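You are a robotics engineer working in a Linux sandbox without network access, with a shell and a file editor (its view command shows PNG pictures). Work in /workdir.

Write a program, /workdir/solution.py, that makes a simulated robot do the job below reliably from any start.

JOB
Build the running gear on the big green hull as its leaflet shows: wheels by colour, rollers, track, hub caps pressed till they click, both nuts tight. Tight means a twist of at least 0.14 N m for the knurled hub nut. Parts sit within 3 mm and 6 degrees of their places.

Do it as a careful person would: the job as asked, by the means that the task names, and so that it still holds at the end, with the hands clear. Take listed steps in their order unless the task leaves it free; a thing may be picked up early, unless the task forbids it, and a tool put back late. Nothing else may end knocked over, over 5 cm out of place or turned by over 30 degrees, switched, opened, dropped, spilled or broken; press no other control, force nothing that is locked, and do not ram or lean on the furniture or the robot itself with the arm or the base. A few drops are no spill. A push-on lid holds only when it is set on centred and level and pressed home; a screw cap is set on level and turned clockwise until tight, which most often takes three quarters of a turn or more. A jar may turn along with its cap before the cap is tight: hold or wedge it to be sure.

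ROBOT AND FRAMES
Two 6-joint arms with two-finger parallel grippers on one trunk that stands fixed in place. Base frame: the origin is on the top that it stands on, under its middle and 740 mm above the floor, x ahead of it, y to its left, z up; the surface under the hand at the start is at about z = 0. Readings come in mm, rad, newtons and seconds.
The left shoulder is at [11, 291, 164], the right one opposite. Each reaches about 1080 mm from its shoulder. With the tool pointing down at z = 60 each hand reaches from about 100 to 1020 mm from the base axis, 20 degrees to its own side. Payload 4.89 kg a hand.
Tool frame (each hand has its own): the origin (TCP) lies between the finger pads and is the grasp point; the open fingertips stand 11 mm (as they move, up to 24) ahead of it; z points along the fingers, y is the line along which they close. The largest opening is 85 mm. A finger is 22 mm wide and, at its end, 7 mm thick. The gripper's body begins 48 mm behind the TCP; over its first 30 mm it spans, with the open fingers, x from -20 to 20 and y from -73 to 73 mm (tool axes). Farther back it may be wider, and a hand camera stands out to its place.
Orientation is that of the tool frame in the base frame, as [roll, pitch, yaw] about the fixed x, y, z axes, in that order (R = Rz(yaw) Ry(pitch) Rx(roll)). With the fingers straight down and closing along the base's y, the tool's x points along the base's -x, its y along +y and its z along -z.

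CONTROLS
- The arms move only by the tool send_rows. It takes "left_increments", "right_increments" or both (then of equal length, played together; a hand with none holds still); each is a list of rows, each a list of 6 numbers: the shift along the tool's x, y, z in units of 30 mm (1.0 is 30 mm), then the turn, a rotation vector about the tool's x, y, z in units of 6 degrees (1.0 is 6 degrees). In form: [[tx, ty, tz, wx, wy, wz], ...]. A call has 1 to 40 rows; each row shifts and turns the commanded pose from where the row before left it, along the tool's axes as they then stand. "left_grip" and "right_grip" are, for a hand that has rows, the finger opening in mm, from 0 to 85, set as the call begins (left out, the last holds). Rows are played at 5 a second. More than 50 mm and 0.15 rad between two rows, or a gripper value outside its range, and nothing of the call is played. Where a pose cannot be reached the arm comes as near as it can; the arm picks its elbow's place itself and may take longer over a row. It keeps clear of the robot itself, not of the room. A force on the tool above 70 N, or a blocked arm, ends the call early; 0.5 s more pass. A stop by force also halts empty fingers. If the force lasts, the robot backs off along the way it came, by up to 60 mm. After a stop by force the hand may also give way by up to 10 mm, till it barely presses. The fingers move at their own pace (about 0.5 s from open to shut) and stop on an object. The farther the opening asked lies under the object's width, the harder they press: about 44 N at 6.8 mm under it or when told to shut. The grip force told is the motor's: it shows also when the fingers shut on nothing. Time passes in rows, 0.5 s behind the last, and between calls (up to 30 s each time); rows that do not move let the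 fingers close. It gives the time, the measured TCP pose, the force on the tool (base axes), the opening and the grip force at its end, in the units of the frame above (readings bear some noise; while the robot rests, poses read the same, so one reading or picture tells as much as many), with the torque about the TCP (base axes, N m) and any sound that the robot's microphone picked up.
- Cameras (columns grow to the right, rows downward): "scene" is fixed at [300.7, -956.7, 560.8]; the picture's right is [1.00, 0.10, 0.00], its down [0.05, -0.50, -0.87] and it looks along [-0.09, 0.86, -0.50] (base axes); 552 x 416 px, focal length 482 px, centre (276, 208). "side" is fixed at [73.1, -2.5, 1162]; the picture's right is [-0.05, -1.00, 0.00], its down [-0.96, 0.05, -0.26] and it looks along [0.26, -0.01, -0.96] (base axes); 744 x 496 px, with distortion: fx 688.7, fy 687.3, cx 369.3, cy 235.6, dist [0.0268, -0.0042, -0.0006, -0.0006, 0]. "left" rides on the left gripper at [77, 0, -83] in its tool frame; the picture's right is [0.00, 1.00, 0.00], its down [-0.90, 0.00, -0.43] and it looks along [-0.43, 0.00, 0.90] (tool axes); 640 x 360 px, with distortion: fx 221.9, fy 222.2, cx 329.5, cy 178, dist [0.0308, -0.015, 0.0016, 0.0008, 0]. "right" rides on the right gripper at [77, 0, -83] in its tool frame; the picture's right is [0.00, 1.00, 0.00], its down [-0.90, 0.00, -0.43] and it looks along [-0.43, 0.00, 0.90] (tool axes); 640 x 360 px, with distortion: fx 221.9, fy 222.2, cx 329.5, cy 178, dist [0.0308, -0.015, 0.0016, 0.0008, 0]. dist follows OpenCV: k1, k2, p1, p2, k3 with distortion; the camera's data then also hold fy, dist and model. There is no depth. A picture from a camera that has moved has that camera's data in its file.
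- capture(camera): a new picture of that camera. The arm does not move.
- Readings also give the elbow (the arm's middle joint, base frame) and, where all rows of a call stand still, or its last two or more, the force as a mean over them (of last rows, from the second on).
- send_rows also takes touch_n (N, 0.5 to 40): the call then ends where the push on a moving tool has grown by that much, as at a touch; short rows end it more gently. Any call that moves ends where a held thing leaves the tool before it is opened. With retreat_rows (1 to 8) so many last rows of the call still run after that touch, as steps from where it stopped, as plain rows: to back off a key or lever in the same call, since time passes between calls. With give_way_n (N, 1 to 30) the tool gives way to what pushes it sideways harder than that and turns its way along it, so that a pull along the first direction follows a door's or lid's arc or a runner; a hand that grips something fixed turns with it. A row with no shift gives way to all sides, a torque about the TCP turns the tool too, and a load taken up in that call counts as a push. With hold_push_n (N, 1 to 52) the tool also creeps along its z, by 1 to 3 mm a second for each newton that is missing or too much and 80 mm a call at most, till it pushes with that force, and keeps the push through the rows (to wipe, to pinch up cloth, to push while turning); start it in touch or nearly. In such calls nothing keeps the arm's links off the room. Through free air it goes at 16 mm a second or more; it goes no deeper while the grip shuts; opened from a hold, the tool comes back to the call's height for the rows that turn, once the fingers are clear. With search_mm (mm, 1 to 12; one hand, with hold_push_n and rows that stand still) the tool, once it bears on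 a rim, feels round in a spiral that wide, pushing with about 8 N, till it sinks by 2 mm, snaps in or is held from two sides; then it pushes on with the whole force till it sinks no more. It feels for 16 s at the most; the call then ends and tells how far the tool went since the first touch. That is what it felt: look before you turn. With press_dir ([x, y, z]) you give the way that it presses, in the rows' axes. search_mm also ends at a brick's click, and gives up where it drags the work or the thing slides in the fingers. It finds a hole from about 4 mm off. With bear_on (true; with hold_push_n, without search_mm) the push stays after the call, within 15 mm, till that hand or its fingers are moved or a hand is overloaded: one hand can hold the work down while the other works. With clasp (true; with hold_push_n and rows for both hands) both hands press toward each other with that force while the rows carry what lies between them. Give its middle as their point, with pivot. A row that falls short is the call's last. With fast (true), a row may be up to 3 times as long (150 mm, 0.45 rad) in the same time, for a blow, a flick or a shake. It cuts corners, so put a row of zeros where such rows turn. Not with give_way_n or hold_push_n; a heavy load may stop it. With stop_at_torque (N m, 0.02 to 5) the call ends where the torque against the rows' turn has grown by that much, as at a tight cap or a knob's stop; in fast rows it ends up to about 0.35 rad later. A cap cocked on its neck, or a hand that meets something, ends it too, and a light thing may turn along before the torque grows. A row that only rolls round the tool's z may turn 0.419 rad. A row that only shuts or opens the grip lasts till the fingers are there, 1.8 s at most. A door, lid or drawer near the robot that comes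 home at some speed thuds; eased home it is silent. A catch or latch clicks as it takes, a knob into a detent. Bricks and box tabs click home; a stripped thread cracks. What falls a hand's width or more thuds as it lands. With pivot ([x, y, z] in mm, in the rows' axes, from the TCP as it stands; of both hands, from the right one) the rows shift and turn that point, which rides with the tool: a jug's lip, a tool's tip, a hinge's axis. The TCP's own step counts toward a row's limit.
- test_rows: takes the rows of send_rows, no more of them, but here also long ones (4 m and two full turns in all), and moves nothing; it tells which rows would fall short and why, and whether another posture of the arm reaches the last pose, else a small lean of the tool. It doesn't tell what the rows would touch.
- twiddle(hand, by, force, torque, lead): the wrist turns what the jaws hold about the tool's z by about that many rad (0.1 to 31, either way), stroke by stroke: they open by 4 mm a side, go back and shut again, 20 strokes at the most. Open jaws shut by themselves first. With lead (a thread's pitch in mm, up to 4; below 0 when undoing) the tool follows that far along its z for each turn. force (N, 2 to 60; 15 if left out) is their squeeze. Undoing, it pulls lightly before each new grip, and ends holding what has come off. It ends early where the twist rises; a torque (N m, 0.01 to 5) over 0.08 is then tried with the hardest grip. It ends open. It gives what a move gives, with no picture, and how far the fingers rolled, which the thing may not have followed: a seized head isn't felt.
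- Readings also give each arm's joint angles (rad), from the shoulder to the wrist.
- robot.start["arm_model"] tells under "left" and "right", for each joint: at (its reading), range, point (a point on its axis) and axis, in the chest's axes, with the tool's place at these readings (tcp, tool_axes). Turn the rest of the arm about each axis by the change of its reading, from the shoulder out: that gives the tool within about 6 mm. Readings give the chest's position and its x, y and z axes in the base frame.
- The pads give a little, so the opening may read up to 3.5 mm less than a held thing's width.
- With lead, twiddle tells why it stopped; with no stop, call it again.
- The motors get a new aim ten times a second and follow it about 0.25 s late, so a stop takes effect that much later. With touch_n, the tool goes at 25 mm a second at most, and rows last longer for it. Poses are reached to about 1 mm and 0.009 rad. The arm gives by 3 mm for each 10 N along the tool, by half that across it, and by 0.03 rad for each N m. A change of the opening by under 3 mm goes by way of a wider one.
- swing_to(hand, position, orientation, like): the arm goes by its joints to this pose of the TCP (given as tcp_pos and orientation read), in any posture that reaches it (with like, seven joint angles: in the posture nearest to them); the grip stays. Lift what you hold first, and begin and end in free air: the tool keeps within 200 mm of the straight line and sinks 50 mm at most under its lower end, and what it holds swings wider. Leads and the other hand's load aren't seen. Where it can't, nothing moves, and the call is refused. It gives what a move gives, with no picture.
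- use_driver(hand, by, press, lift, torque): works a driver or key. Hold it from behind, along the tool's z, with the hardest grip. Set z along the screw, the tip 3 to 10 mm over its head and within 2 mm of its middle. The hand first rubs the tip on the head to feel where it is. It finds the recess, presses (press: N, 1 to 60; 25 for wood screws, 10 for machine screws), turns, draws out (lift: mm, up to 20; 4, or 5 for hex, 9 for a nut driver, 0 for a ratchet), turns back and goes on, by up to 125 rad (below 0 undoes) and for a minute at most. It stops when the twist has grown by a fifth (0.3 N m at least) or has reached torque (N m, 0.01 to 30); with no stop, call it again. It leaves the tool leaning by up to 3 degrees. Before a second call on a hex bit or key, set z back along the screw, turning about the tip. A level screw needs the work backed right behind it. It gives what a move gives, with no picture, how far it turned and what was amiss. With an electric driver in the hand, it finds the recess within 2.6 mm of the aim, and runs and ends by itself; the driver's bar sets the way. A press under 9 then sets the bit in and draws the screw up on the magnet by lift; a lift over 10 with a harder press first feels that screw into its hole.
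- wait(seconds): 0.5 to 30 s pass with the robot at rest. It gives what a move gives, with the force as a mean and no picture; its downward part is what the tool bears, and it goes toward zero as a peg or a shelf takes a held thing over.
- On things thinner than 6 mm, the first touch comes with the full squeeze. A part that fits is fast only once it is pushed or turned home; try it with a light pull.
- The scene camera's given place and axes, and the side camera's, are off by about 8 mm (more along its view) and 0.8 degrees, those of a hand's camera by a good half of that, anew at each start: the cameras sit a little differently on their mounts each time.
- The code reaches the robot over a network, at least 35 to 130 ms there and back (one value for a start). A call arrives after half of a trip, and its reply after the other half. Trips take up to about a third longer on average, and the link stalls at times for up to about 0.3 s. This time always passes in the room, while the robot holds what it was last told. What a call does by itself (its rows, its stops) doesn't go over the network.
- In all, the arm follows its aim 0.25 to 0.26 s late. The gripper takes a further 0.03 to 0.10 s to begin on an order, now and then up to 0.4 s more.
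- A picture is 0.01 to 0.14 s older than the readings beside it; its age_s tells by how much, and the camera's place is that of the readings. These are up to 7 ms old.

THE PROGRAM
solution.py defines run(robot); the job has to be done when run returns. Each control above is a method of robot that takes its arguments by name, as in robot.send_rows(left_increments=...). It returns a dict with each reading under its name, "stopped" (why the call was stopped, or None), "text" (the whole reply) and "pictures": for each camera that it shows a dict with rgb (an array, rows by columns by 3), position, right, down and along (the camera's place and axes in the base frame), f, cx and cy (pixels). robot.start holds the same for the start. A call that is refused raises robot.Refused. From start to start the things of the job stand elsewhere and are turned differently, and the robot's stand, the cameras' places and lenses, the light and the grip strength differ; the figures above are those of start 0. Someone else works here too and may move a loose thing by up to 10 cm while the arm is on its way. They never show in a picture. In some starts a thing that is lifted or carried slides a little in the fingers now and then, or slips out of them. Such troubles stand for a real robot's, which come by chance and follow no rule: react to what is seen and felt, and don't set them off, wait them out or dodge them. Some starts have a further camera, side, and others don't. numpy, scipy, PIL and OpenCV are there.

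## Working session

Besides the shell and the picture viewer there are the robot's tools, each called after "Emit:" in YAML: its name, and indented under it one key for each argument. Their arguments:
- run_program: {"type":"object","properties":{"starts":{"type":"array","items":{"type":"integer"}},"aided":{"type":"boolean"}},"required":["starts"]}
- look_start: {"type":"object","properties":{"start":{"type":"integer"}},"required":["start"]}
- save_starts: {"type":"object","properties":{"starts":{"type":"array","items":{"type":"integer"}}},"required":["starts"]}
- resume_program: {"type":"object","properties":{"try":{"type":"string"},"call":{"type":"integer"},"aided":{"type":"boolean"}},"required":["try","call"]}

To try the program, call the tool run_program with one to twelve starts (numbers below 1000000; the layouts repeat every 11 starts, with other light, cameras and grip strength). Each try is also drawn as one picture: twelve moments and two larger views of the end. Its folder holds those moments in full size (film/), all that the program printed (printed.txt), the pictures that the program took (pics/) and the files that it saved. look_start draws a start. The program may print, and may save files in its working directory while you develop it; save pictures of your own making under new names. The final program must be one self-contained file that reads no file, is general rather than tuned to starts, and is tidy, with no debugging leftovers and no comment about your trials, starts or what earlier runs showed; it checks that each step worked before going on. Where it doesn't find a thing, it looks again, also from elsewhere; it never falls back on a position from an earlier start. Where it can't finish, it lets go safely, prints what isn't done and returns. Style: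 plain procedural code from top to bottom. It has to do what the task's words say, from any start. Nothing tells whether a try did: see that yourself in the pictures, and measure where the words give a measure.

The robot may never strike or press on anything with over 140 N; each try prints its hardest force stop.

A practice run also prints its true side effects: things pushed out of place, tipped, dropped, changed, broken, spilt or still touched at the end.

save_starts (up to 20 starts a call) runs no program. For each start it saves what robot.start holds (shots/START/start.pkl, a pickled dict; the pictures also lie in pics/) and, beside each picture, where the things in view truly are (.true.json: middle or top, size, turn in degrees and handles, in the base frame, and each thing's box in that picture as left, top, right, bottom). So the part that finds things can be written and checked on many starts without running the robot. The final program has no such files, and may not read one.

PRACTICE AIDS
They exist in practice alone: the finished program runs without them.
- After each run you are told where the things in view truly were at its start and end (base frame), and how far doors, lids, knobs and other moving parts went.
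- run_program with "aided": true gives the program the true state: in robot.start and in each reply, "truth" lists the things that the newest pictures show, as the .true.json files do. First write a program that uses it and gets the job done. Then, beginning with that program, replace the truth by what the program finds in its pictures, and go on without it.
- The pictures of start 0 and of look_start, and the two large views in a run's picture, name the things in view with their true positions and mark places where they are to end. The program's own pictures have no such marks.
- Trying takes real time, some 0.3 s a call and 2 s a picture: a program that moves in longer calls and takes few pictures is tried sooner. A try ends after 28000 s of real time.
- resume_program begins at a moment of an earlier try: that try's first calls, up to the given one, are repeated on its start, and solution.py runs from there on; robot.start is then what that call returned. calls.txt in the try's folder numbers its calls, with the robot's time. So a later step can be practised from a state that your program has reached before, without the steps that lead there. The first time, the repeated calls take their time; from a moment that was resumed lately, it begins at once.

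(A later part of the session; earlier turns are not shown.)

View /workdir/v/side0.png

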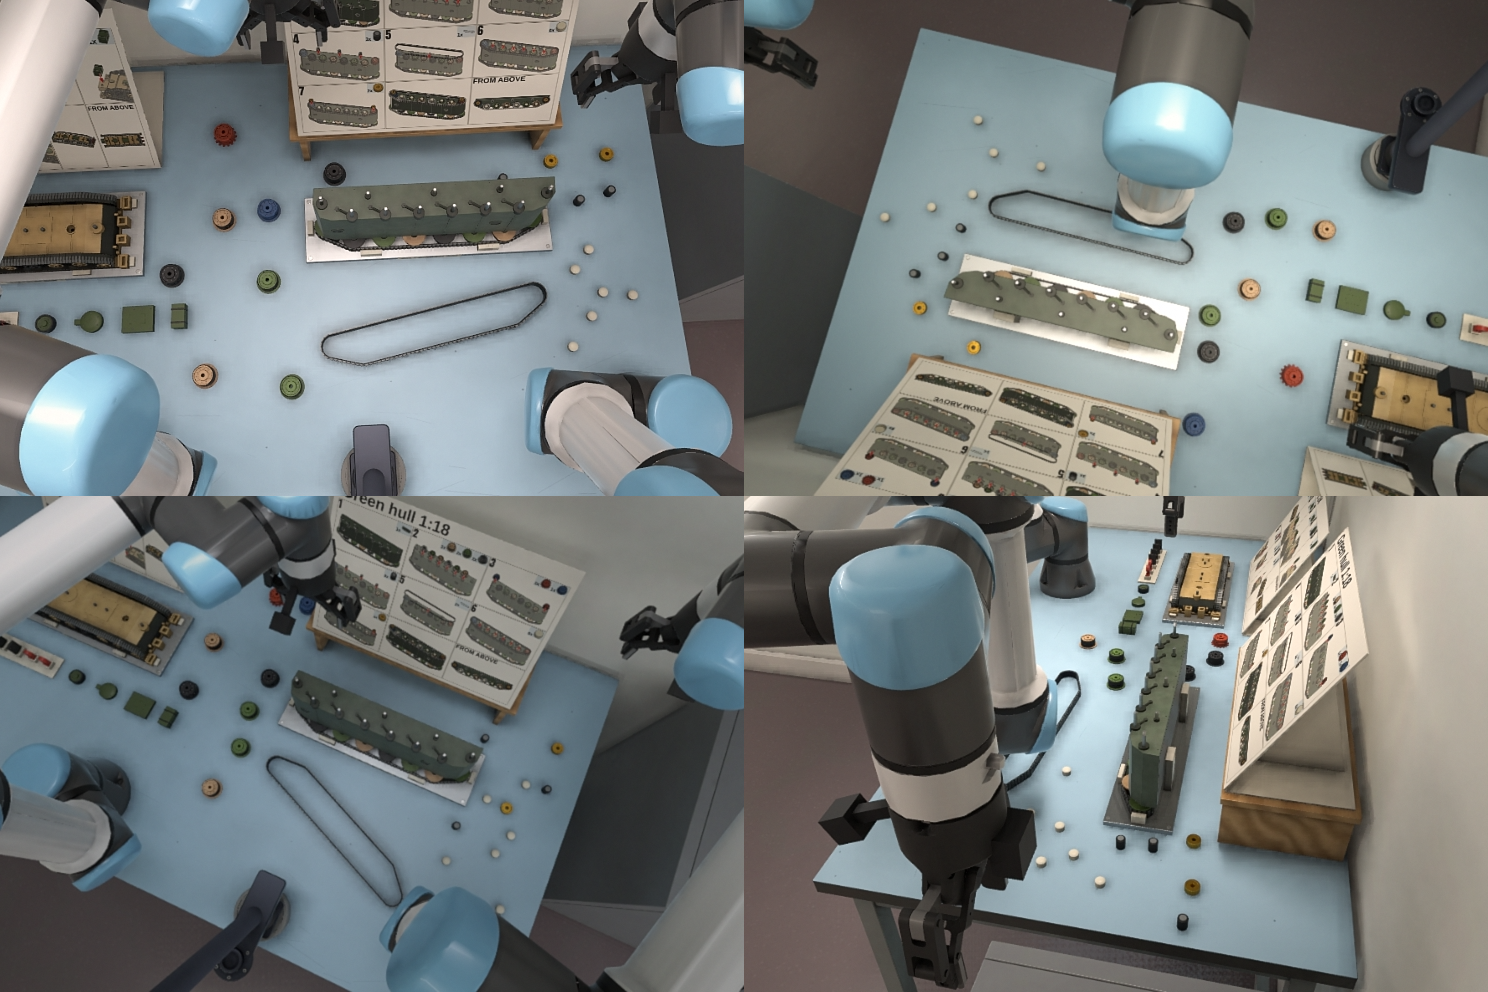

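View /workdir/v/side1.png

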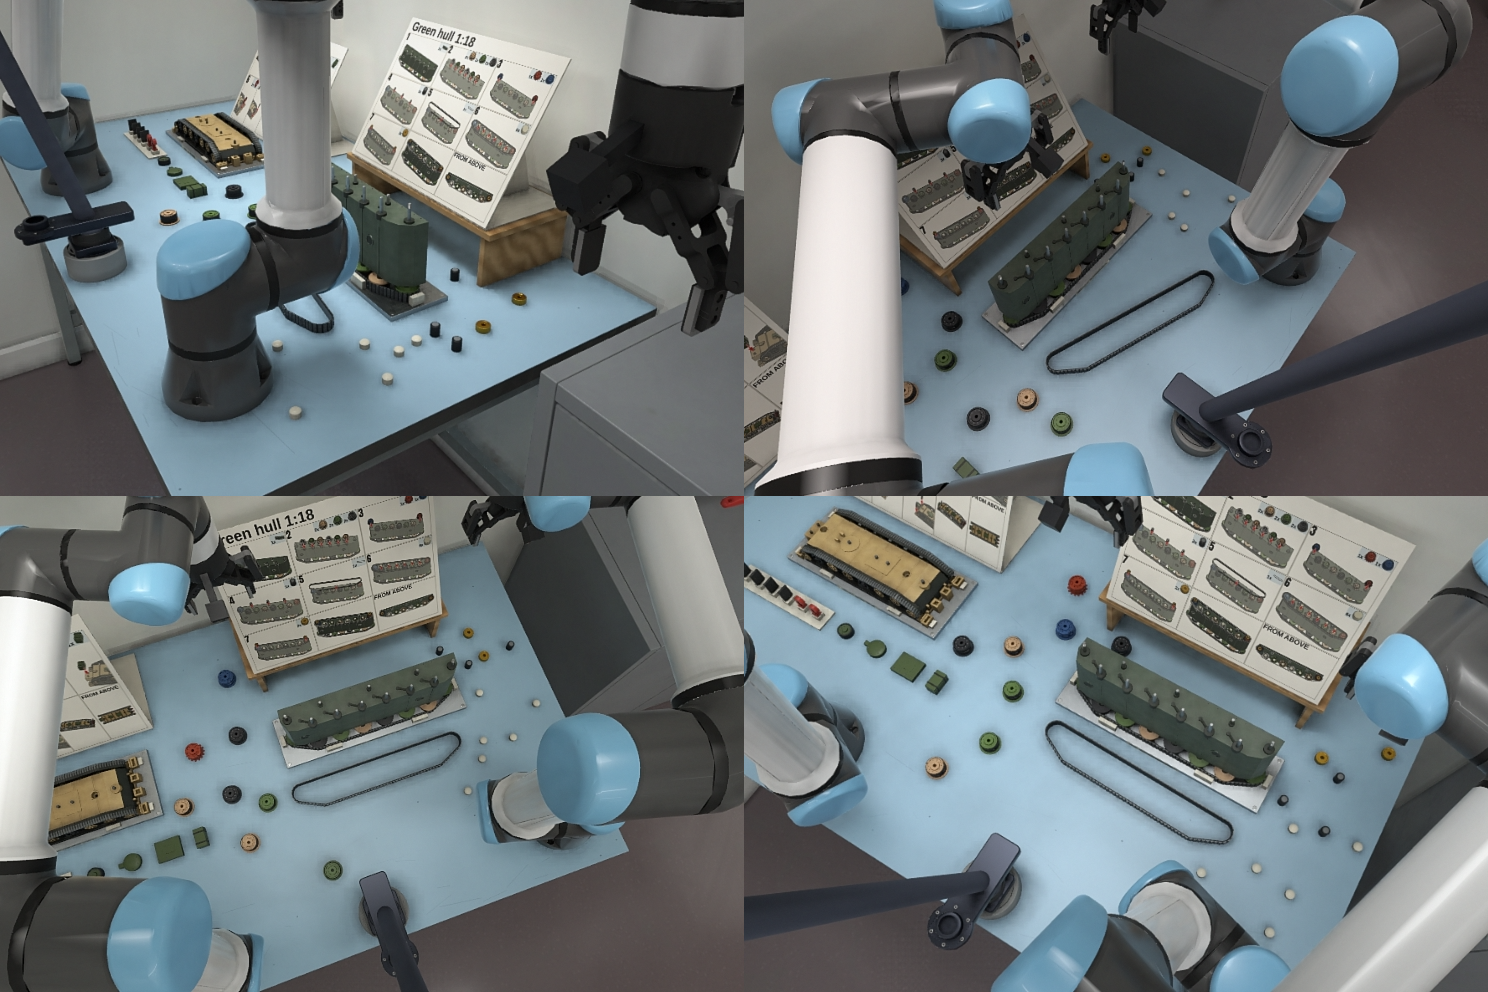

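View /workdir/v/side2.png

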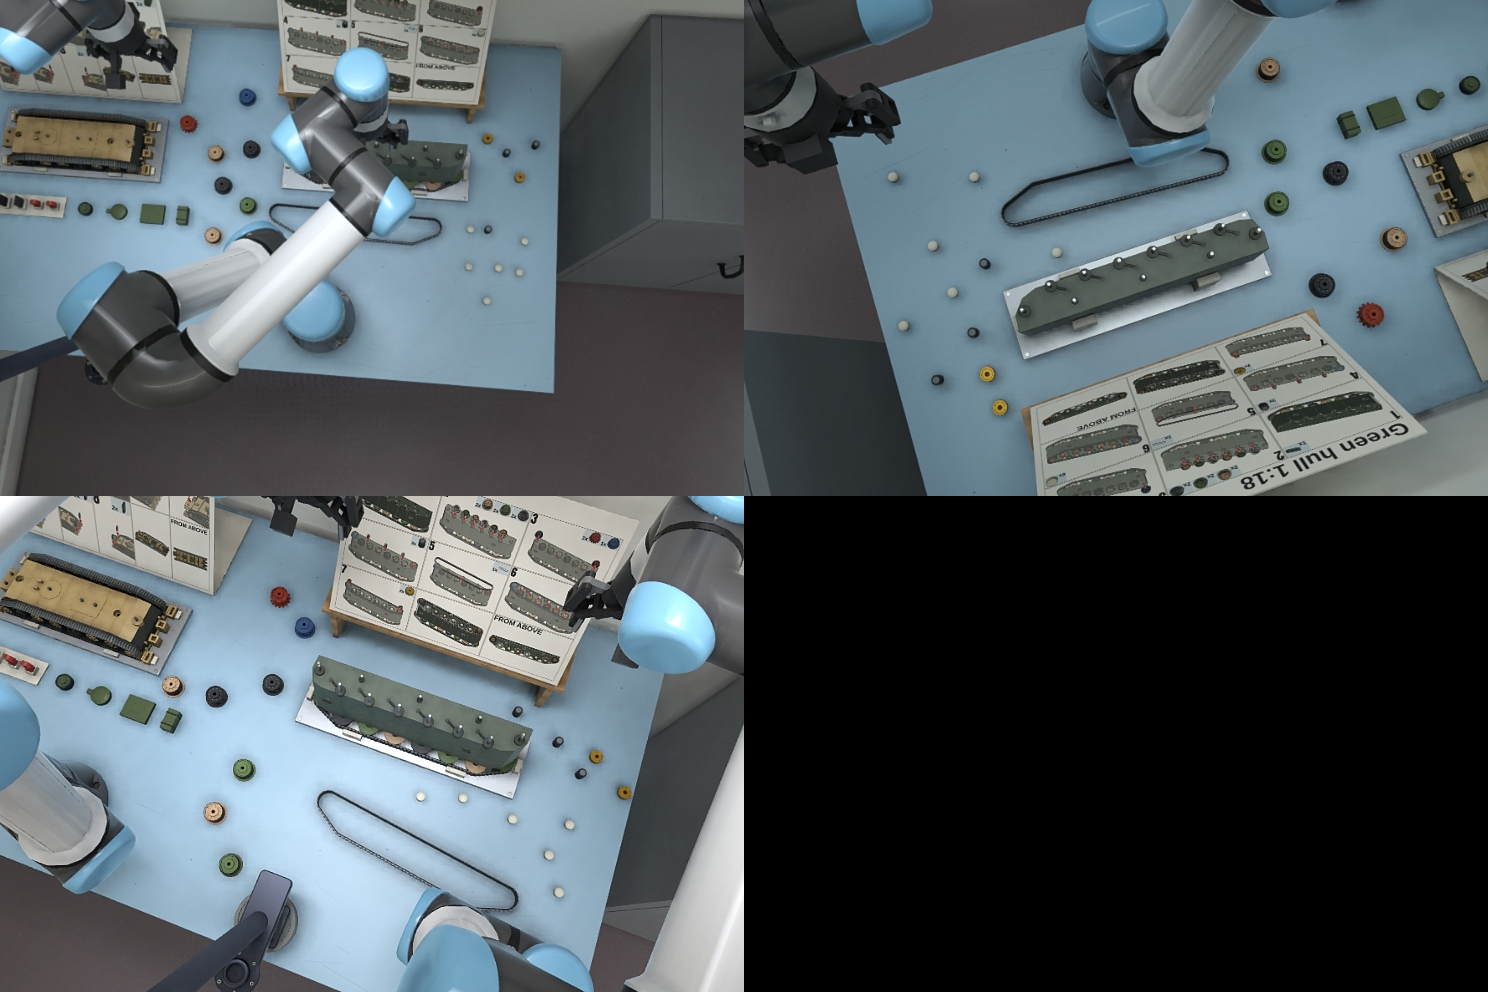

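```bash
cd /workdir; python3 -c "
import pickle,cv2,numpy as np,json,glob
L=[];R=[]
for i in range(11):
  s=pickle.load(open('shots/%d/start.pkl'%i,'rb'))
  L.append(s['pictures']['left']['rgb'][:,:,::-1]);R.append(s['pictures']['right']['rgb'][:,:,::-1])
  th={}
  for f in glob.glob('shots/%d/pics/*.true.json'%i):
    d=json.load(open(f))
    for k in d:
      if k not in('time_s','things'): print(k,d[k])
    for t in d['things']: th[(t['name'],tuple(t['centre']))]=t
  print('---',i, s['left_orientation'],s['right_orientation'],s['left_joint angles'],s['right_joint angles'],s['arm_model']['left']['point'][0],s['arm_model']['right']['point'][0])
  for k in sorted(th): print('  ',k[0],k[1],th[k]['yaw'] if 'track' in k[0] else '', {a:b for a,b in th[k].items() if a not in ('name','centre','size','yaw','tilt','foot_top_z','box')} or '',end=';')
  print()
L.append(L[0]*0);R.append(R[0]*0)
cv2.imwrite('v/L.png',np.vstack([np.hstack(L[3*k:3*k+3]) for k in range(4)]))
cv2.imwrite('v/R.png',np.vstack([np.hstack(R[3*k:3*k+3]) for k in range(4)]))
"
```

```text
--- 0 [-3.141, 0.0, -3.141] [3.141, 0.0, 3.141] [0.367, 0.216, 0.0, 1.243, 1.459, 1.571, 0.367] [-0.119, -0.264, 0.0, 1.724, 1.461, 1.571, -0.119] [60.0, 420.0, 0.0] [60.0, -420.0, 0.0]
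   hub cap (182.0, -340.0, 6.0)  ;   hub cap (231.0, -378.0, 6.0)  ;   hub cap (270.0, -403.0, 6.0)  ;   hub cap (312.0, -361.0, 6.0)  ;   idler wheel (445.0, 160.0, 10.0)  ;   moulded track (226.0, -117.0, 9.0) -78.0 ;   return roller (433.0, -383.0, 10.0)  ;   return roller (448.0, -438.0, 10.0)  ;   return roller (480.0, -253.0, 10.0)  ;   road wheel (140.0, 126.0, 10.0)  ;   road wheel (165.0, 268.0, 10.0)  ;   road wheel (318.0, 162.0, 10.0)  ;   road wheel (337.0, 326.0, 10.0)  ;   road wheel (432.0, 238.0, 10.0)  ;   road wheel (507.0, 42.0, 10.0)  ;   toothed drive wheel (591.0, 237.0, 10.0)  ;
--- 1 [3.142, 0.0, 3.141] [3.141, 0.0, 3.141] [0.67, 0.339, 0.0, 1.073, 1.412, 1.571, 0.67] [-1.543, 0.021, 0.0, 1.386, 1.407, 1.571, -1.543] [60.0, 420.0, 0.0] [60.0, -420.0, 0.0]
   hub cap (96.0, -771.0, 6.0)  ;   hub cap (151.0, -726.0, 6.0)  ;   hub cap (155.0, -633.0, 6.0)  ;   hub cap (279.0, -810.0, 6.0)  ;   idler wheel (547.0, -252.0, 10.0)  ;   moulded track (240.0, -513.0, 9.0) -91.0 ;   return roller (304.0, -746.0, 10.0)  ;   return roller (362.0, -763.0, 10.0)  ;   return roller (405.0, -804.0, 10.0)  ;   road wheel (149.0, -183.0, 10.0)  ;   road wheel (151.0, -93.0, 10.0)  ;   road wheel (174.0, -258.0, 10.0)  ;   road wheel (290.0, -205.0, 10.0)  ;   road wheel (353.0, -265.0, 10.0)  ;   road wheel (417.0, -253.0, 10.0)  ;   toothed drive wheel (423.0, -100.0, 10.0)  ;
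--- 2 [3.141, 0.0, -3.142] [-3.14, 0.0, 3.142] [0.436, 0.049, 0.0, 1.499, 1.548, 1.571, 0.436] [-0.244, -0.005, 0.0, 1.388, 1.382, 1.573, -0.244] [60.0, 420.0, 0.0] [60.0, -420.0, 0.0]
   hub cap (191.0, -411.0, 6.0)  ;   hub cap (233.0, -282.0, 6.0)  ;   hub cap (285.0, -365.0, 6.0)  ;   hub cap (440.0, -374.0, 6.0)  ;   idler wheel (622.0, 209.0, 10.0)  ;   moulded track (207.0, -57.0, 9.0) 67.0 ;   return roller (303.0, -274.0, 10.0)  ;   return roller (447.0, -414.0, 10.0)  ;   return roller (495.0, -262.0, 10.0)  ;   road wheel (170.0, 207.0, 10.0)  ;   road wheel (270.0, 194.0, 10.0)  ;   road wheel (337.0, 353.0, 10.0)  ;   road wheel (349.0, 214.0, 10.0)  ;   road wheel (432.0, 208.0, 10.0)  ;   road wheel (456.0, 357.0, 10.0)  ;   toothed drive wheel (612.0, 280.0, 10.0)  ;
--- 3 [3.141, 0.0, 3.141] [3.141, 0.0, -3.142] [0.67, 0.079, 0.0, 1.442, 1.52, 1.571, 0.668] [-1.264, 0.112, 0.0, 1.407, 1.518, 1.571, -1.264] [60.0, 420.0, 0.0] [60.0, -420.0, 0.0]
   hub cap (222.0, -431.0, 6.0)  ;   hub cap (254.0, -314.0, 6.0)  ;   hub cap (279.0, -450.0, 6.0)  ;   hub cap (370.0, -548.0, 6.0)  ;   idler wheel (562.0, 77.0, 10.0)  ;   moulded track (175.0, -201.0, 9.0) 84.0 ;   return roller (385.0, -467.0, 10.0)  ;   return roller (437.0, -462.0, 10.0)  ;   return roller (501.0, -597.0, 10.0)  ;   road wheel (186.0, 133.0, 10.0)  ;   road wheel (264.0, 84.0, 10.0)  ;   road wheel (284.0, -18.0, 10.0)  ;   road wheel (380.0, 125.0, 10.0)  ;   road wheel (428.0, 48.0, 10.0)  ;   road wheel (484.0, 120.0, 10.0)  ;   toothed drive wheel (488.0, 202.0, 10.0)  ;
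--- 4 [3.142, 0.0, 3.141] [-3.142, 0.0, -3.142] [0.583, 0.239, 0.0, 1.134, 1.374, 1.571, 0.583] [-1.546, 0.042, 0.0, 1.45, 1.492, 1.571, -1.546] [60.0, 420.0, 0.0] [60.0, -420.0, 0.0]
   hub cap (120.0, -534.0, 6.0)  ;   hub cap (165.0, -390.0, 6.0)  ;   hub cap (277.0, -458.0, 6.0)  ;   hub cap (310.0, -501.0, 6.0)  ;   idler wheel (636.0, 89.0, 10.0)  ;   moulded track (262.0, -200.0, 9.0) -98.0 ;   return roller (385.0, -491.0, 10.0)  ;   return roller (390.0, -538.0, 10.0)  ;   return roller (516.0, -379.0, 10.0)  ;   road wheel (171.0, 117.0, 10.0)  ;   road wheel (242.0, 67.0, 10.0)  ;   road wheel (334.0, 47.0, 10.0)  ;   road wheel (334.0, 166.0, 10.0)  ;   road wheel (431.0, 56.0, 10.0)  ;   road wheel (472.0, 131.0, 10.0)  ;   toothed drive wheel (575.0, 177.0, 10.0)  ;
--- 5 [-3.141, 0.0, 3.141] [3.141, 0.0, -3.141] [0.667, 0.079, 0.0, 1.401, 1.48, 1.571, 0.667] [-0.302, -0.103, 0.0, 1.689, 1.587, 1.571, -0.302] [60.0, 420.0, 0.0] [60.0, -420.0, 0.0]
   hub cap (188.0, -376.0, 6.0)  ;   hub cap (270.0, -343.0, 6.0)  ;   hub cap (311.0, -352.0, 6.0)  ;   hub cap (407.0, -444.0, 6.0)  ;   idler wheel (648.0, 159.0, 10.0)  ;   moulded track (207.0, -87.0, 9.0) -110.0 ;   return roller (454.0, -383.0, 10.0)  ;   return roller (466.0, -434.0, 10.0)  ;   return roller (503.0, -316.0, 10.0)  ;   road wheel (194.0, 151.0, 10.0)  ;   road wheel (272.0, 159.0, 10.0)  ;   road wheel (317.0, 239.0, 10.0)  ;   road wheel (447.0, 204.0, 10.0)  ;   road wheel (455.0, 290.0, 10.0)  ;   road wheel (500.0, 142.0, 10.0)  ;   toothed drive wheel (545.0, 269.0, 10.0)  ;
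--- 6 [-3.142, 0.0, -3.141] [-3.141, 0.0, 3.141] [0.367, 0.22, 0.0, 1.22, 1.438, 1.571, 0.367] [-0.258, -0.016, 0.0, 1.656, 1.641, 1.571, -0.258] [60.0, 420.0, 0.0] [60.0, -420.0, 0.0]
   hub cap (170.0, -256.0, 6.0)  ;   hub cap (226.0, -313.0, 6.0)  ;   hub cap (248.0, -397.0, 6.0)  ;   hub cap (264.0, -332.0, 6.0)  ;   idler wheel (594.0, 165.0, 10.0)  ;   moulded track (273.0, -90.0, 9.0) -90.0 ;   return roller (442.0, -369.0, 10.0)  ;   return roller (453.0, -478.0, 10.0)  ;   return roller (496.0, -319.0, 10.0)  ;   road wheel (110.0, 72.0, 10.0)  ;   road wheel (221.0, 218.0, 10.0)  ;   road wheel (290.0, 159.0, 10.0)  ;   road wheel (333.0, 226.0, 10.0)  ;   road wheel (341.0, 329.0, 10.0)  ;   road wheel (456.0, 179.0, 10.0)  ;   toothed drive wheel (451.0, 278.0, 10.0)  ;
--- 7 [3.142, 0.0, -3.141] [-3.141, 0.001, 3.142] [0.447, 0.068, 0.0, 1.368, 1.438, 1.571, 0.447] [-0.279, -0.37, 0.0, 1.695, 1.326, 1.569, -0.279] [60.0, 420.0, 0.0] [60.0, -420.0, 0.0]
   hub cap (177.0, -434.0, 6.0)  ;   hub cap (206.0, -292.0, 6.0)  ;   hub cap (250.0, -437.0, 6.0)  ;   hub cap (261.0, -369.0, 6.0)  ;   idler wheel (490.0, 163.0, 10.0)  ;   moulded track (280.0, -114.0, 9.0) -92.0 ;   return roller (378.0, -442.0, 10.0)  ;   return roller (392.0, -356.0, 10.0)  ;   return roller (481.0, -424.0, 10.0)  ;   road wheel (127.0, 210.0, 10.0)  ;   road wheel (216.0, 155.0, 10.0)  ;   road wheel (325.0, 178.0, 10.0)  ;   road wheel (356.0, 316.0, 10.0)  ;   road wheel (405.0, 230.0, 10.0)  ;   road wheel (514.0, 49.0, 10.0)  ;   toothed drive wheel (589.0, 198.0, 10.0)  ;
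--- 8 [3.141, -0.002, 3.141] [-3.14, 0.001, -3.141] [0.686, 0.347, 0.0, 1.141, 1.487, 1.571, 0.686] [-0.731, -0.536, 0.0, 1.97, 1.436, 1.573, -0.731] [60.0, 420.0, 0.0] [60.0, -420.0, 0.0]
   hub cap (125.0, -779.0, 6.0)  ;   hub cap (194.0, -847.0, 6.0)  ;   hub cap (265.0, -857.0, 6.0)  ;   hub cap (283.0, -736.0, 6.0)  ;   idler wheel (561.0, -201.0, 10.0)  ;   moulded track (273.0, -477.0, 9.0) -91.0 ;   return roller (284.0, -774.0, 10.0)  ;   return roller (467.0, -809.0, 10.0)  ;   return roller (491.0, -874.0, 10.0)  ;   road wheel (190.0, -289.0, 10.0)  ;   road wheel (225.0, -163.0, 10.0)  ;   road wheel (300.0, -233.0, 10.0)  ;   road wheel (343.0, -170.0, 10.0)  ;   road wheel (417.0, -146.0, 10.0)  ;   road wheel (434.0, -225.0, 10.0)  ;   toothed drive wheel (485.0, -73.0, 10.0)  ;
--- 9 [-3.141, 0.0, -3.141] [-3.142, 0.0, 3.141] [0.609, 0.504, 0.0, 1.0, 1.503, 1.571, 0.609] [-1.543, -0.251, 0.0, 1.609, 1.358, 1.571, -1.543] [60.0, 420.0, 0.0] [60.0, -420.0, 0.0]
   hub cap (104.0, -843.0, 6.0)  ;   hub cap (148.0, -715.0, 6.0)  ;   hub cap (238.0, -813.0, 6.0)  ;   hub cap (314.0, -624.0, 6.0)  ;   idler wheel (678.0, -252.0, 10.0)  ;   moulded track (231.0, -496.0, 9.0) -94.0 ;   return roller (295.0, -741.0, 10.0)  ;   return roller (395.0, -790.0, 10.0)  ;   return roller (448.0, -864.0, 10.0)  ;   road wheel (128.0, -181.0, 10.0)  ;   road wheel (268.0, -224.0, 10.0)  ;   road wheel (336.0, -140.0, 10.0)  ;   road wheel (353.0, -252.0, 10.0)  ;   road wheel (470.0, -93.0, 10.0)  ;   road wheel (504.0, -232.0, 10.0)  ;   toothed drive wheel (573.0, -177.0, 10.0)  ;
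--- 10 [-3.142, 0.0, 3.142] [3.141, 0.0, -3.142] [0.328, 0.168, 0.0, 1.408, 1.578, 1.571, 0.328] [-0.098, -0.155, 0.0, 1.602, 1.447, 1.571, -0.098] [60.0, 420.0, 0.0] [60.0, -420.0, 0.0]
   hub cap (275.0, -415.0, 6.0)  ;   hub cap (294.0, -171.0, 6.0)  ;   hub cap (312.0, -337.0, 6.0)  ;   hub cap (318.0, -243.0, 6.0)  ;   idler wheel (532.0, 153.0, 10.0)  ;   moulded track (191.0, -191.0, 9.0) -98.0 ;   return roller (435.0, -429.0, 10.0)  ;   return roller (479.0, -374.0, 10.0)  ;   return roller (510.0, -287.0, 10.0)  ;   road wheel (64.0, 99.0, 10.0)  ;   road wheel (137.0, 162.0, 10.0)  ;   road wheel (227.0, 147.0, 10.0)  ;   road wheel (329.0, 338.0, 10.0)  ;   road wheel (340.0, 254.0, 10.0)  ;   road wheel (400.0, 164.0, 10.0)  ;   toothed drive wheel (577.0, 224.0, 10.0)  ;
```

View /workdir/v/L.png

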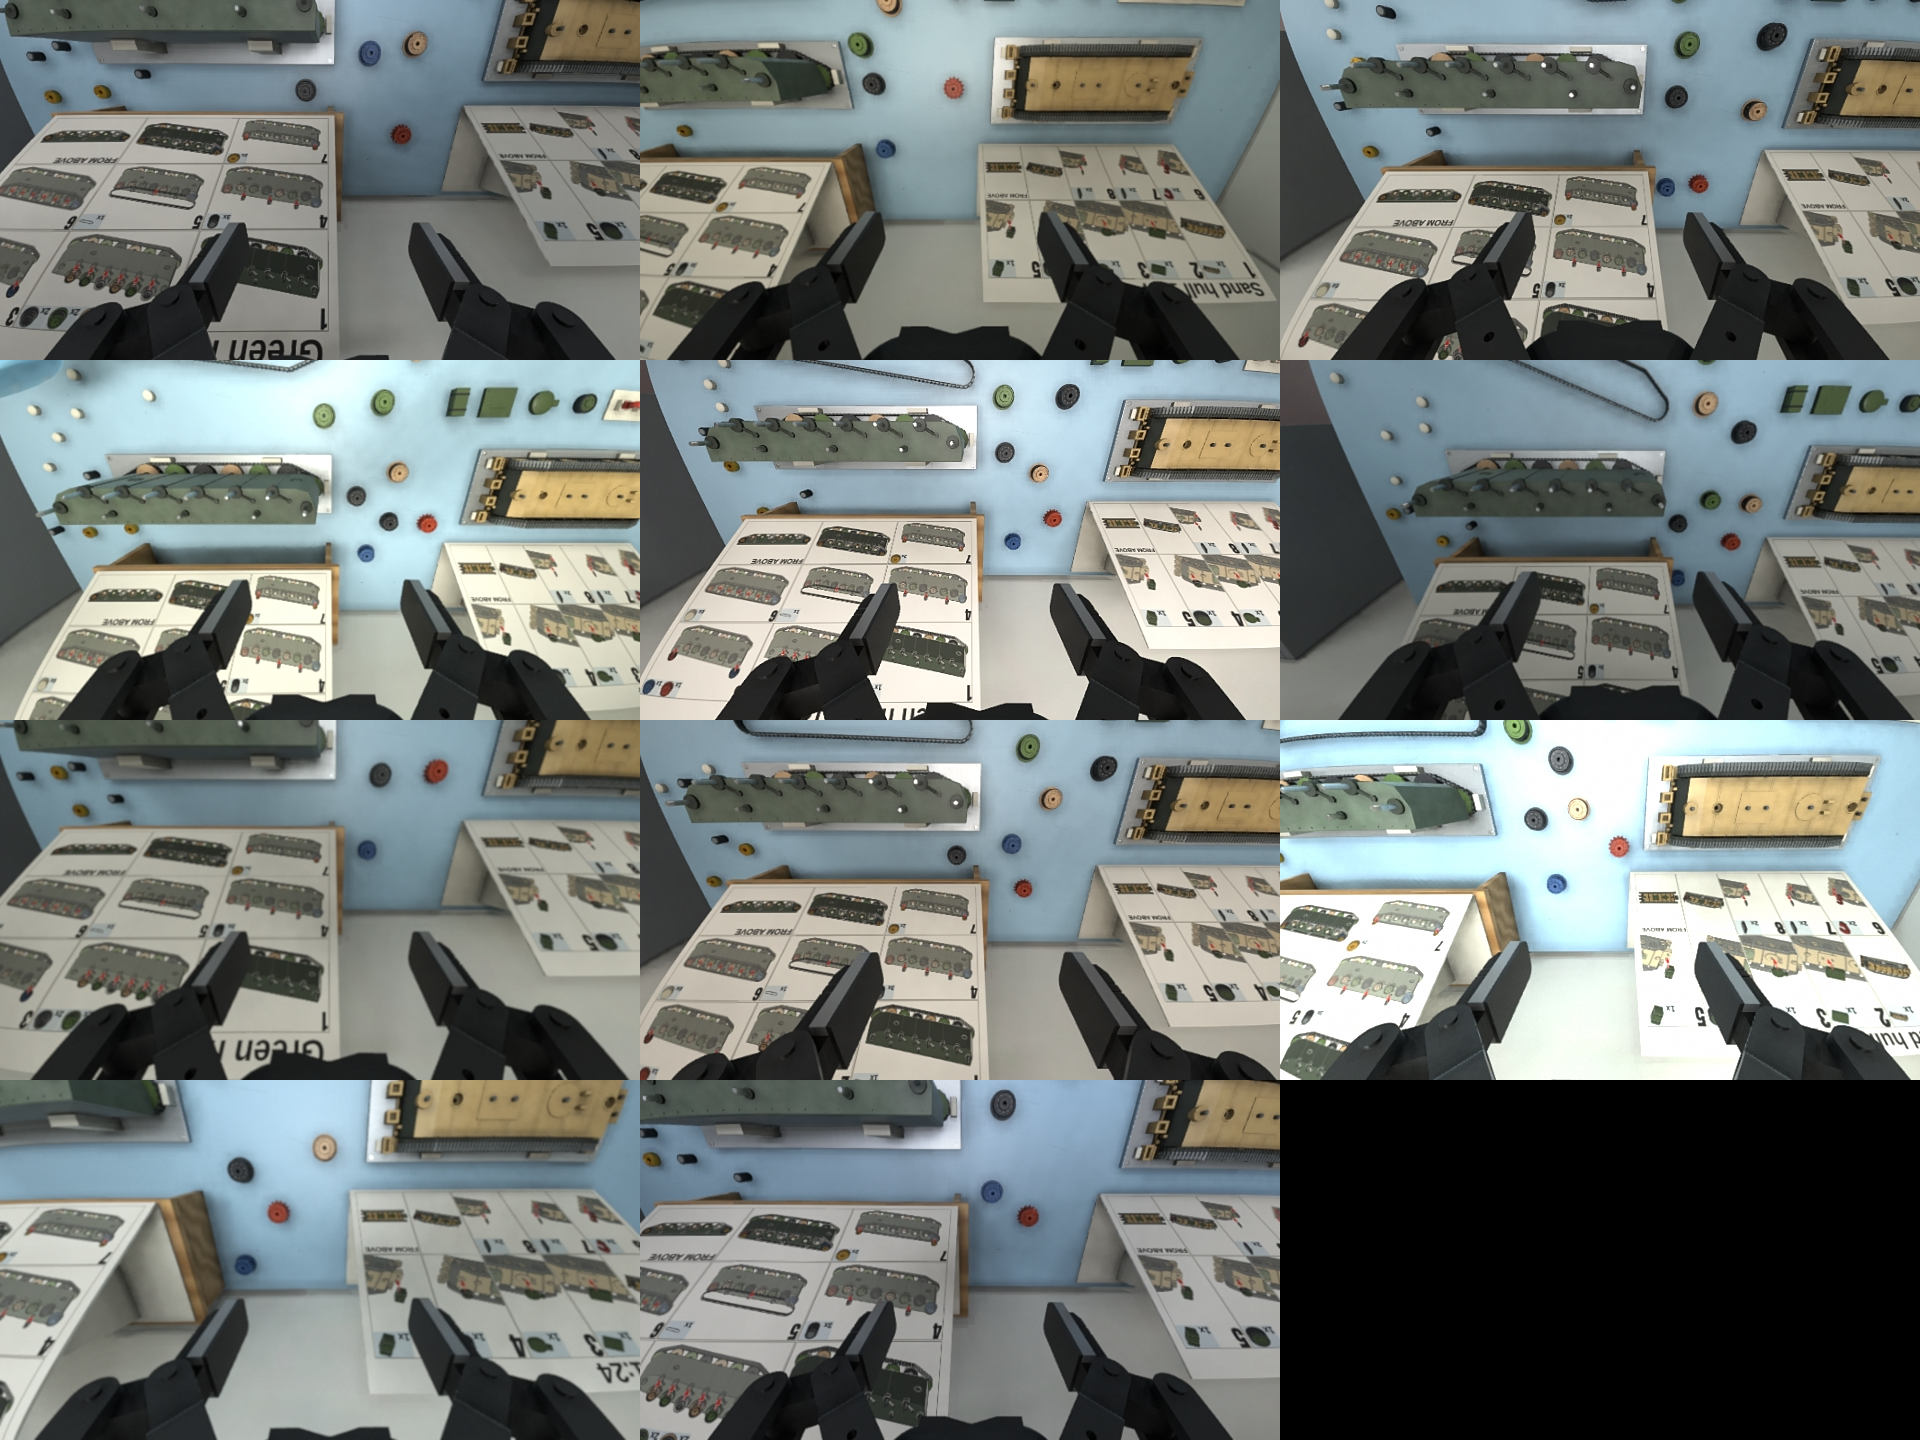

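View /workdir/v/scene.png

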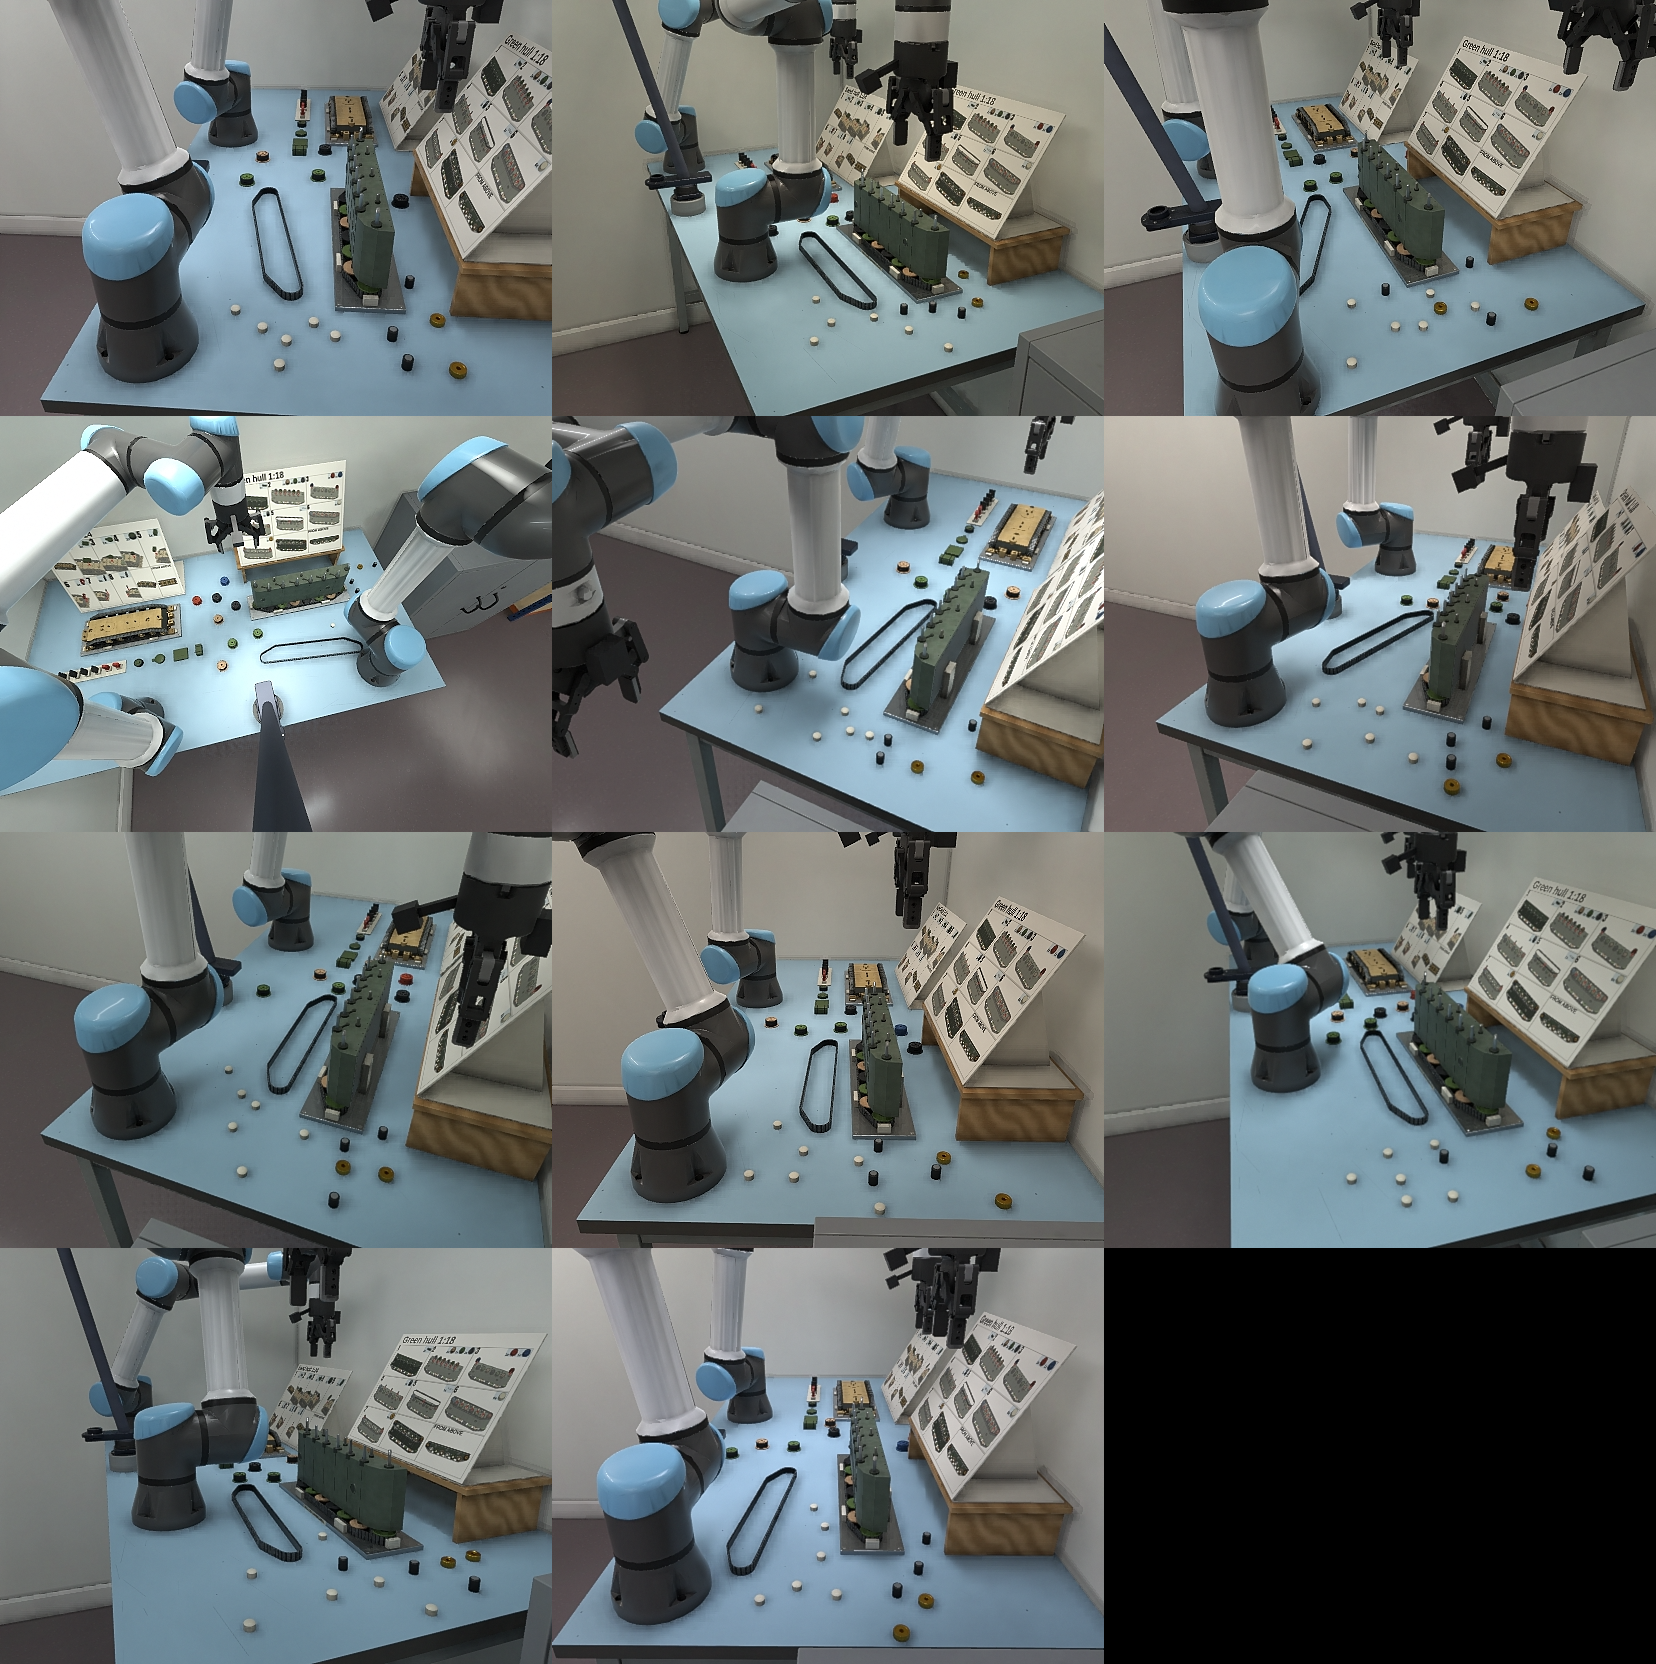

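Emit:
look_start:
  start: 1

```text
time: 0.0
left_tcp_pos: [468.6, -75.4, 384.8]
left_orientation: [3.142, 0.0, 3.141]
left_ft_force: [0.6, -0.1, 0.6]
left_moment: [0.01, 0.01, -0.02]
left_finger_gap: 85.4
left_grasp_force: 0.0
left_joint angles: [0.67, 0.339, 0.0, 1.073, 1.412, 1.571, 0.67]
left_elbow: [168.4, 328.2, 565.1]
right_tcp_pos: [208.0, -911.9, 410.9]
right_orientation: [3.141, 0.0, 3.141]
right_ft_force: [1.0, -0.5, -0.7]
right_moment: [0.0, 0.03, 0.0]
right_finger_gap: 85.1
right_grasp_force: 0.0
right_joint angles: [-1.543, 0.021, 0.0, 1.386, 1.407, 1.571, -1.543]
right_elbow: [68.8, -428.5, 590.3]
chest position: [0.0, -0.2, 163.9]
chest axes: [[1.0, 0.0, 0.0], [0.0, 1.0, 0.0], [0.0, 0.0, 1.0]]
pictures: runs/002_start1/pics/000_scene.png, runs/002_start1/pics/000_right.png, runs/002_start1/pics/000_left.png, runs/002_start1/pics/000_side.png
```

```bash
cd /workdir; cat > solution.py <<'EOF'
import numpy as np, cv2, pickle
from scipy.spatial.transform import Rotation as Rot

def pose(r, h):
    return np.array(r[h+'_tcp_pos'], float), Rot.from_euler('xyz', r[h+'_orientation']).as_matrix()

def down(yaw=0., pitch=0.):
    return Rot.from_euler('z', yaw, degrees=True).as_matrix() @ Rot.from_euler('y', pitch, degrees=True).as_matrix() @ np.diag([-1., 1, -1])

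def rows_to(p0, R0, p1, R1, step=45, ang=0.14):
    rv = Rot.from_matrix(R0.T @ R1).as_rotvec()
    n = int(max(1, np.ceil(np.linalg.norm(p1-p0)/step), np.ceil(np.linalg.norm(rv)/ang)))
    rows = []; R = R0
    for i in range(n):
        rows.append([*(R.T @ (p1-p0)/n/30), *(np.degrees(rv)/n/6)])
        R = R @ Rot.from_rotvec(rv/n).as_matrix()
    return [[float(v) for v in r] for r in rows]

def run(robot):
    r = robot.start
    print(r.keys())
    def go(h, p, R, grip=None):
        nonlocal r
        p0, R0 = pose(r, h)
        rows = rows_to(p0, R0, np.array(p, float), R)
        kw = {h+'_increments': rows}
        if grip is not None: kw[h+'_grip'] = grip
        r = robot.send_rows(**kw)
        print(p, r['stopped'], r[h+'_tcp_pos'], list(r['pictures']))
        return r
    go('left', [450, 300, 380], down())
    print(r['text'])
    print(robot.test_rows(right_increments=[[1,0,0,0,0,0]]))
    for p, yaw, pitch in [([450,-130,380],0,-25),([520,-130,400],0,-15),([560,-60,380],0,-15),([560,-200,380],0,-15),([450,-130,300],0,0),([380,-30,250],0,0),([380,-130,250],0,0),([380,-230,250],0,0),([300,-130,250],0,0)]:
        go('right', p, down(yaw, pitch))
        c = robot.capture(camera='right')
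    print(c['text'])
EOF
```

```text
(no output)
```

Emit:
run_program:
  starts: [0]
  aided: true

```text
start 0: the program ran to its end; ended at 14 s after 20 calls; force stops 0; side effects: none; picture: runs/003_start0/film.png
truly, at the start (base frame, mm): road wheel middle [337.0, 326.0, 10.0], turned -165.0 degrees; road wheel middle [140.0, 126.0, 10.0], turned -51.0 degrees; road wheel middle [432.0, 238.0, 10.0], turned 128.0 degrees; road wheel middle [507.0, 42.0, 10.0], turned 69.0 degrees; road wheel middle [318.0, 162.0, 10.0], turned -13.0 degrees; road wheel middle [165.0, 268.0, 10.0], turned 171.0 degrees; idler wheel middle [445.0, 160.0, 10.0], turned 135.0 degrees; toothed drive wheel middle [591.0, 237.0, 10.0], turned -69.0 degrees; return roller middle [480.0, -253.0, 10.0], turned -127.0 degrees; return roller middle [448.0, -438.0, 10.0], turned 99.0 degrees; return roller middle [433.0, -383.0, 10.0], turned 131.0 degrees; moulded track middle [226.0, -117.0, 9.0], turned -78.0 degrees; hub cap middle [182.0, -340.0, 6.0], turned -177.0 degrees; hub cap middle [231.0, -378.0, 6.0], turned -57.0 degrees; hub cap middle [270.0, -403.0, 6.0], turned -145.0 degrees; hub cap middle [312.0, -361.0, 6.0], turned -91.0 degrees
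truly, at the end (base frame, mm): road wheel middle [337.0, 326.0, 10.0], turned -165.0 degrees; road wheel middle [140.0, 126.0, 10.0], turned -51.0 degrees; road wheel middle [432.0, 238.0, 10.0], turned 128.0 degrees; road wheel middle [507.0, 42.0, 10.0], turned 69.0 degrees; road wheel middle [318.0, 162.0, 10.0], turned -13.0 degrees; road wheel middle [165.0, 268.0, 10.0], turned 171.0 degrees; idler wheel middle [445.0, 160.0, 10.0], turned 135.0 degrees; toothed drive wheel middle [591.0, 237.0, 10.0], turned -69.0 degrees; return roller middle [480.0, -253.0, 10.0], turned -127.0 degrees; return roller middle [448.0, -438.0, 10.0], turned 99.0 degrees; return roller middle [433.0, -383.0, 10.0], turned 131.0 degrees; moulded track middle [226.0, -117.0, 9.0], turned -78.0 degrees; hub cap middle [182.0, -340.0, 6.0], turned -177.0 degrees; hub cap middle [231.0, -378.0, 6.0], turned -57.0 degrees; hub cap middle [270.0, -403.0, 6.0], turned -145.0 degrees; hub cap middle [312.0, -361.0, 6.0], turned -91.0 degrees
e': 'road wheel', 'centre': [140.0, 126.0, 10.0], 'size': [41.0, 41.0, 20.0], 'yaw': -51.0, 'tilt': 0, 'foot_top_z': [0.0, 20.0]}, {'name': 'road wheel', 'centre': [432.0, 238.0, 10.0], 'size': [41.0, 41.0, 20.0], 'yaw': 128.0, 'tilt': 0, 'foot_top_z': [0.0, 20.0]}, {'name': 'road wheel', 'centre': [507.0, 42.0, 10.0], 'size': [41.0, 41.0, 20.0], 'yaw': 69.0, 'tilt': 0, 'foot_top_z': [0.0, 20.0]}, {'name': 'road wheel', 'centre': [318.0, 162.0, 10.0], 'size': [41.0, 41.0, 20.0], 'yaw': -13.0, 'tilt': 0, 'foot_top_z': [0.0, 20.0]}, {'name': 'road wheel', 'centre': [165.0, 268.0, 10.0], 'size': [41.0, 41.0, 20.0], 'yaw': 171.0, 'tilt': 0, 'foot_top_z': [0.0, 20.0]}, {'name': 'idler wheel', 'centre': [445.0, 160.0, 10.0], 'size': [41.0, 41.0, 20.0], 'yaw':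 135.0, 'tilt': 0, 'foot_top_z': [0.0, 20.0]}, {'name': 'toothed drive wheel', 'centre': [591.0, 237.0, 10.0], 'size': [41.0, 41.0, 20.0], 'yaw': -69.0, 'tilt': 0, 'foot_top_z': [0.0, 20.0]}, {'name': 'return roller', 'centre': [480.0, -253.0, 10.0], 'size': [16.0, 16.0, 20.0], 'yaw': -127.0, 'tilt': 0, 'foot_top_z': [0.0, 21.0]}, {'name': 'return roller', 'centre': [448.0, -438.0, 10.0], 'size': [16.0, 16.0, 20.0], 'yaw': 99.0, 'tilt': 0, 'foot_top_z': [0.0, 21.0]}, {'name': 'return roller', 'centre': [433.0, -383.0, 10.0], 'size': [16.0, 16.0, 20.0], 'yaw': 131.0, 'tilt': 0, 'foot_top_z': [0.0, 21.0]}, {'name': 'moulded track', 'centre': [226.0, -117.0, 9.0], 'size': [391.0, 66.0, 17.0], 'yaw': -78.0, 'tilt': 0, 'foot_top_z': [0.0, 17.0]}, {'name': 'hub cap', 'centre': [182.0, -340.0, 6.0], 'size': [16.0, 16.0, 12.0], 'yaw': -177.0, 'tilt': 0, 'foot_top_z': [0.0, 12.0]}, {'name': 'hub cap', 'centre': [231.0, -378.0, 6.0], 'size': [16.0, 16.0, 12.0], 'yaw': -57.0, 'tilt': 0, 'foot_top_z': [0.0, 12.0]}, {'name': 'hub cap', 'centre': [270.0, -403.0, 6.0], 'size': [16.0, 16.0, 12.0], 'yaw': -145.0, 'tilt': 0, 'foot_top_z': [0.0, 12.0]}, {'name': 'hub cap', 'centre': [312.0, -361.0, 6.0], 'size': [16.0, 16.0, 12.0], 'yaw': -91.0, 'tilt': 0, 'foot_top_z': [0.0, 12.0]}], 'pictures': {}}
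[450, -130, 380] None [451.4, -130.6, 378.4] []
[520, -130, 400] None [520.6, -129.9, 400.7] []
[560, -60, 380] None [558.2, -58.8, 381.4] []
[560, -200, 380] None [560.1, -200.5, 379.0] []
[450, -130, 300] None [448.1, -130.8, 298.7] []
[380, -30, 250] None [381.4, -27.9, 250.9] []
[380, -130, 250] None [379.7, -130.9, 250.2] []
[380, -230, 250] None [380.2, -231.6, 249.3] []
[300, -130, 250] None [299.8, -130.8, 253.1] []
taken
```

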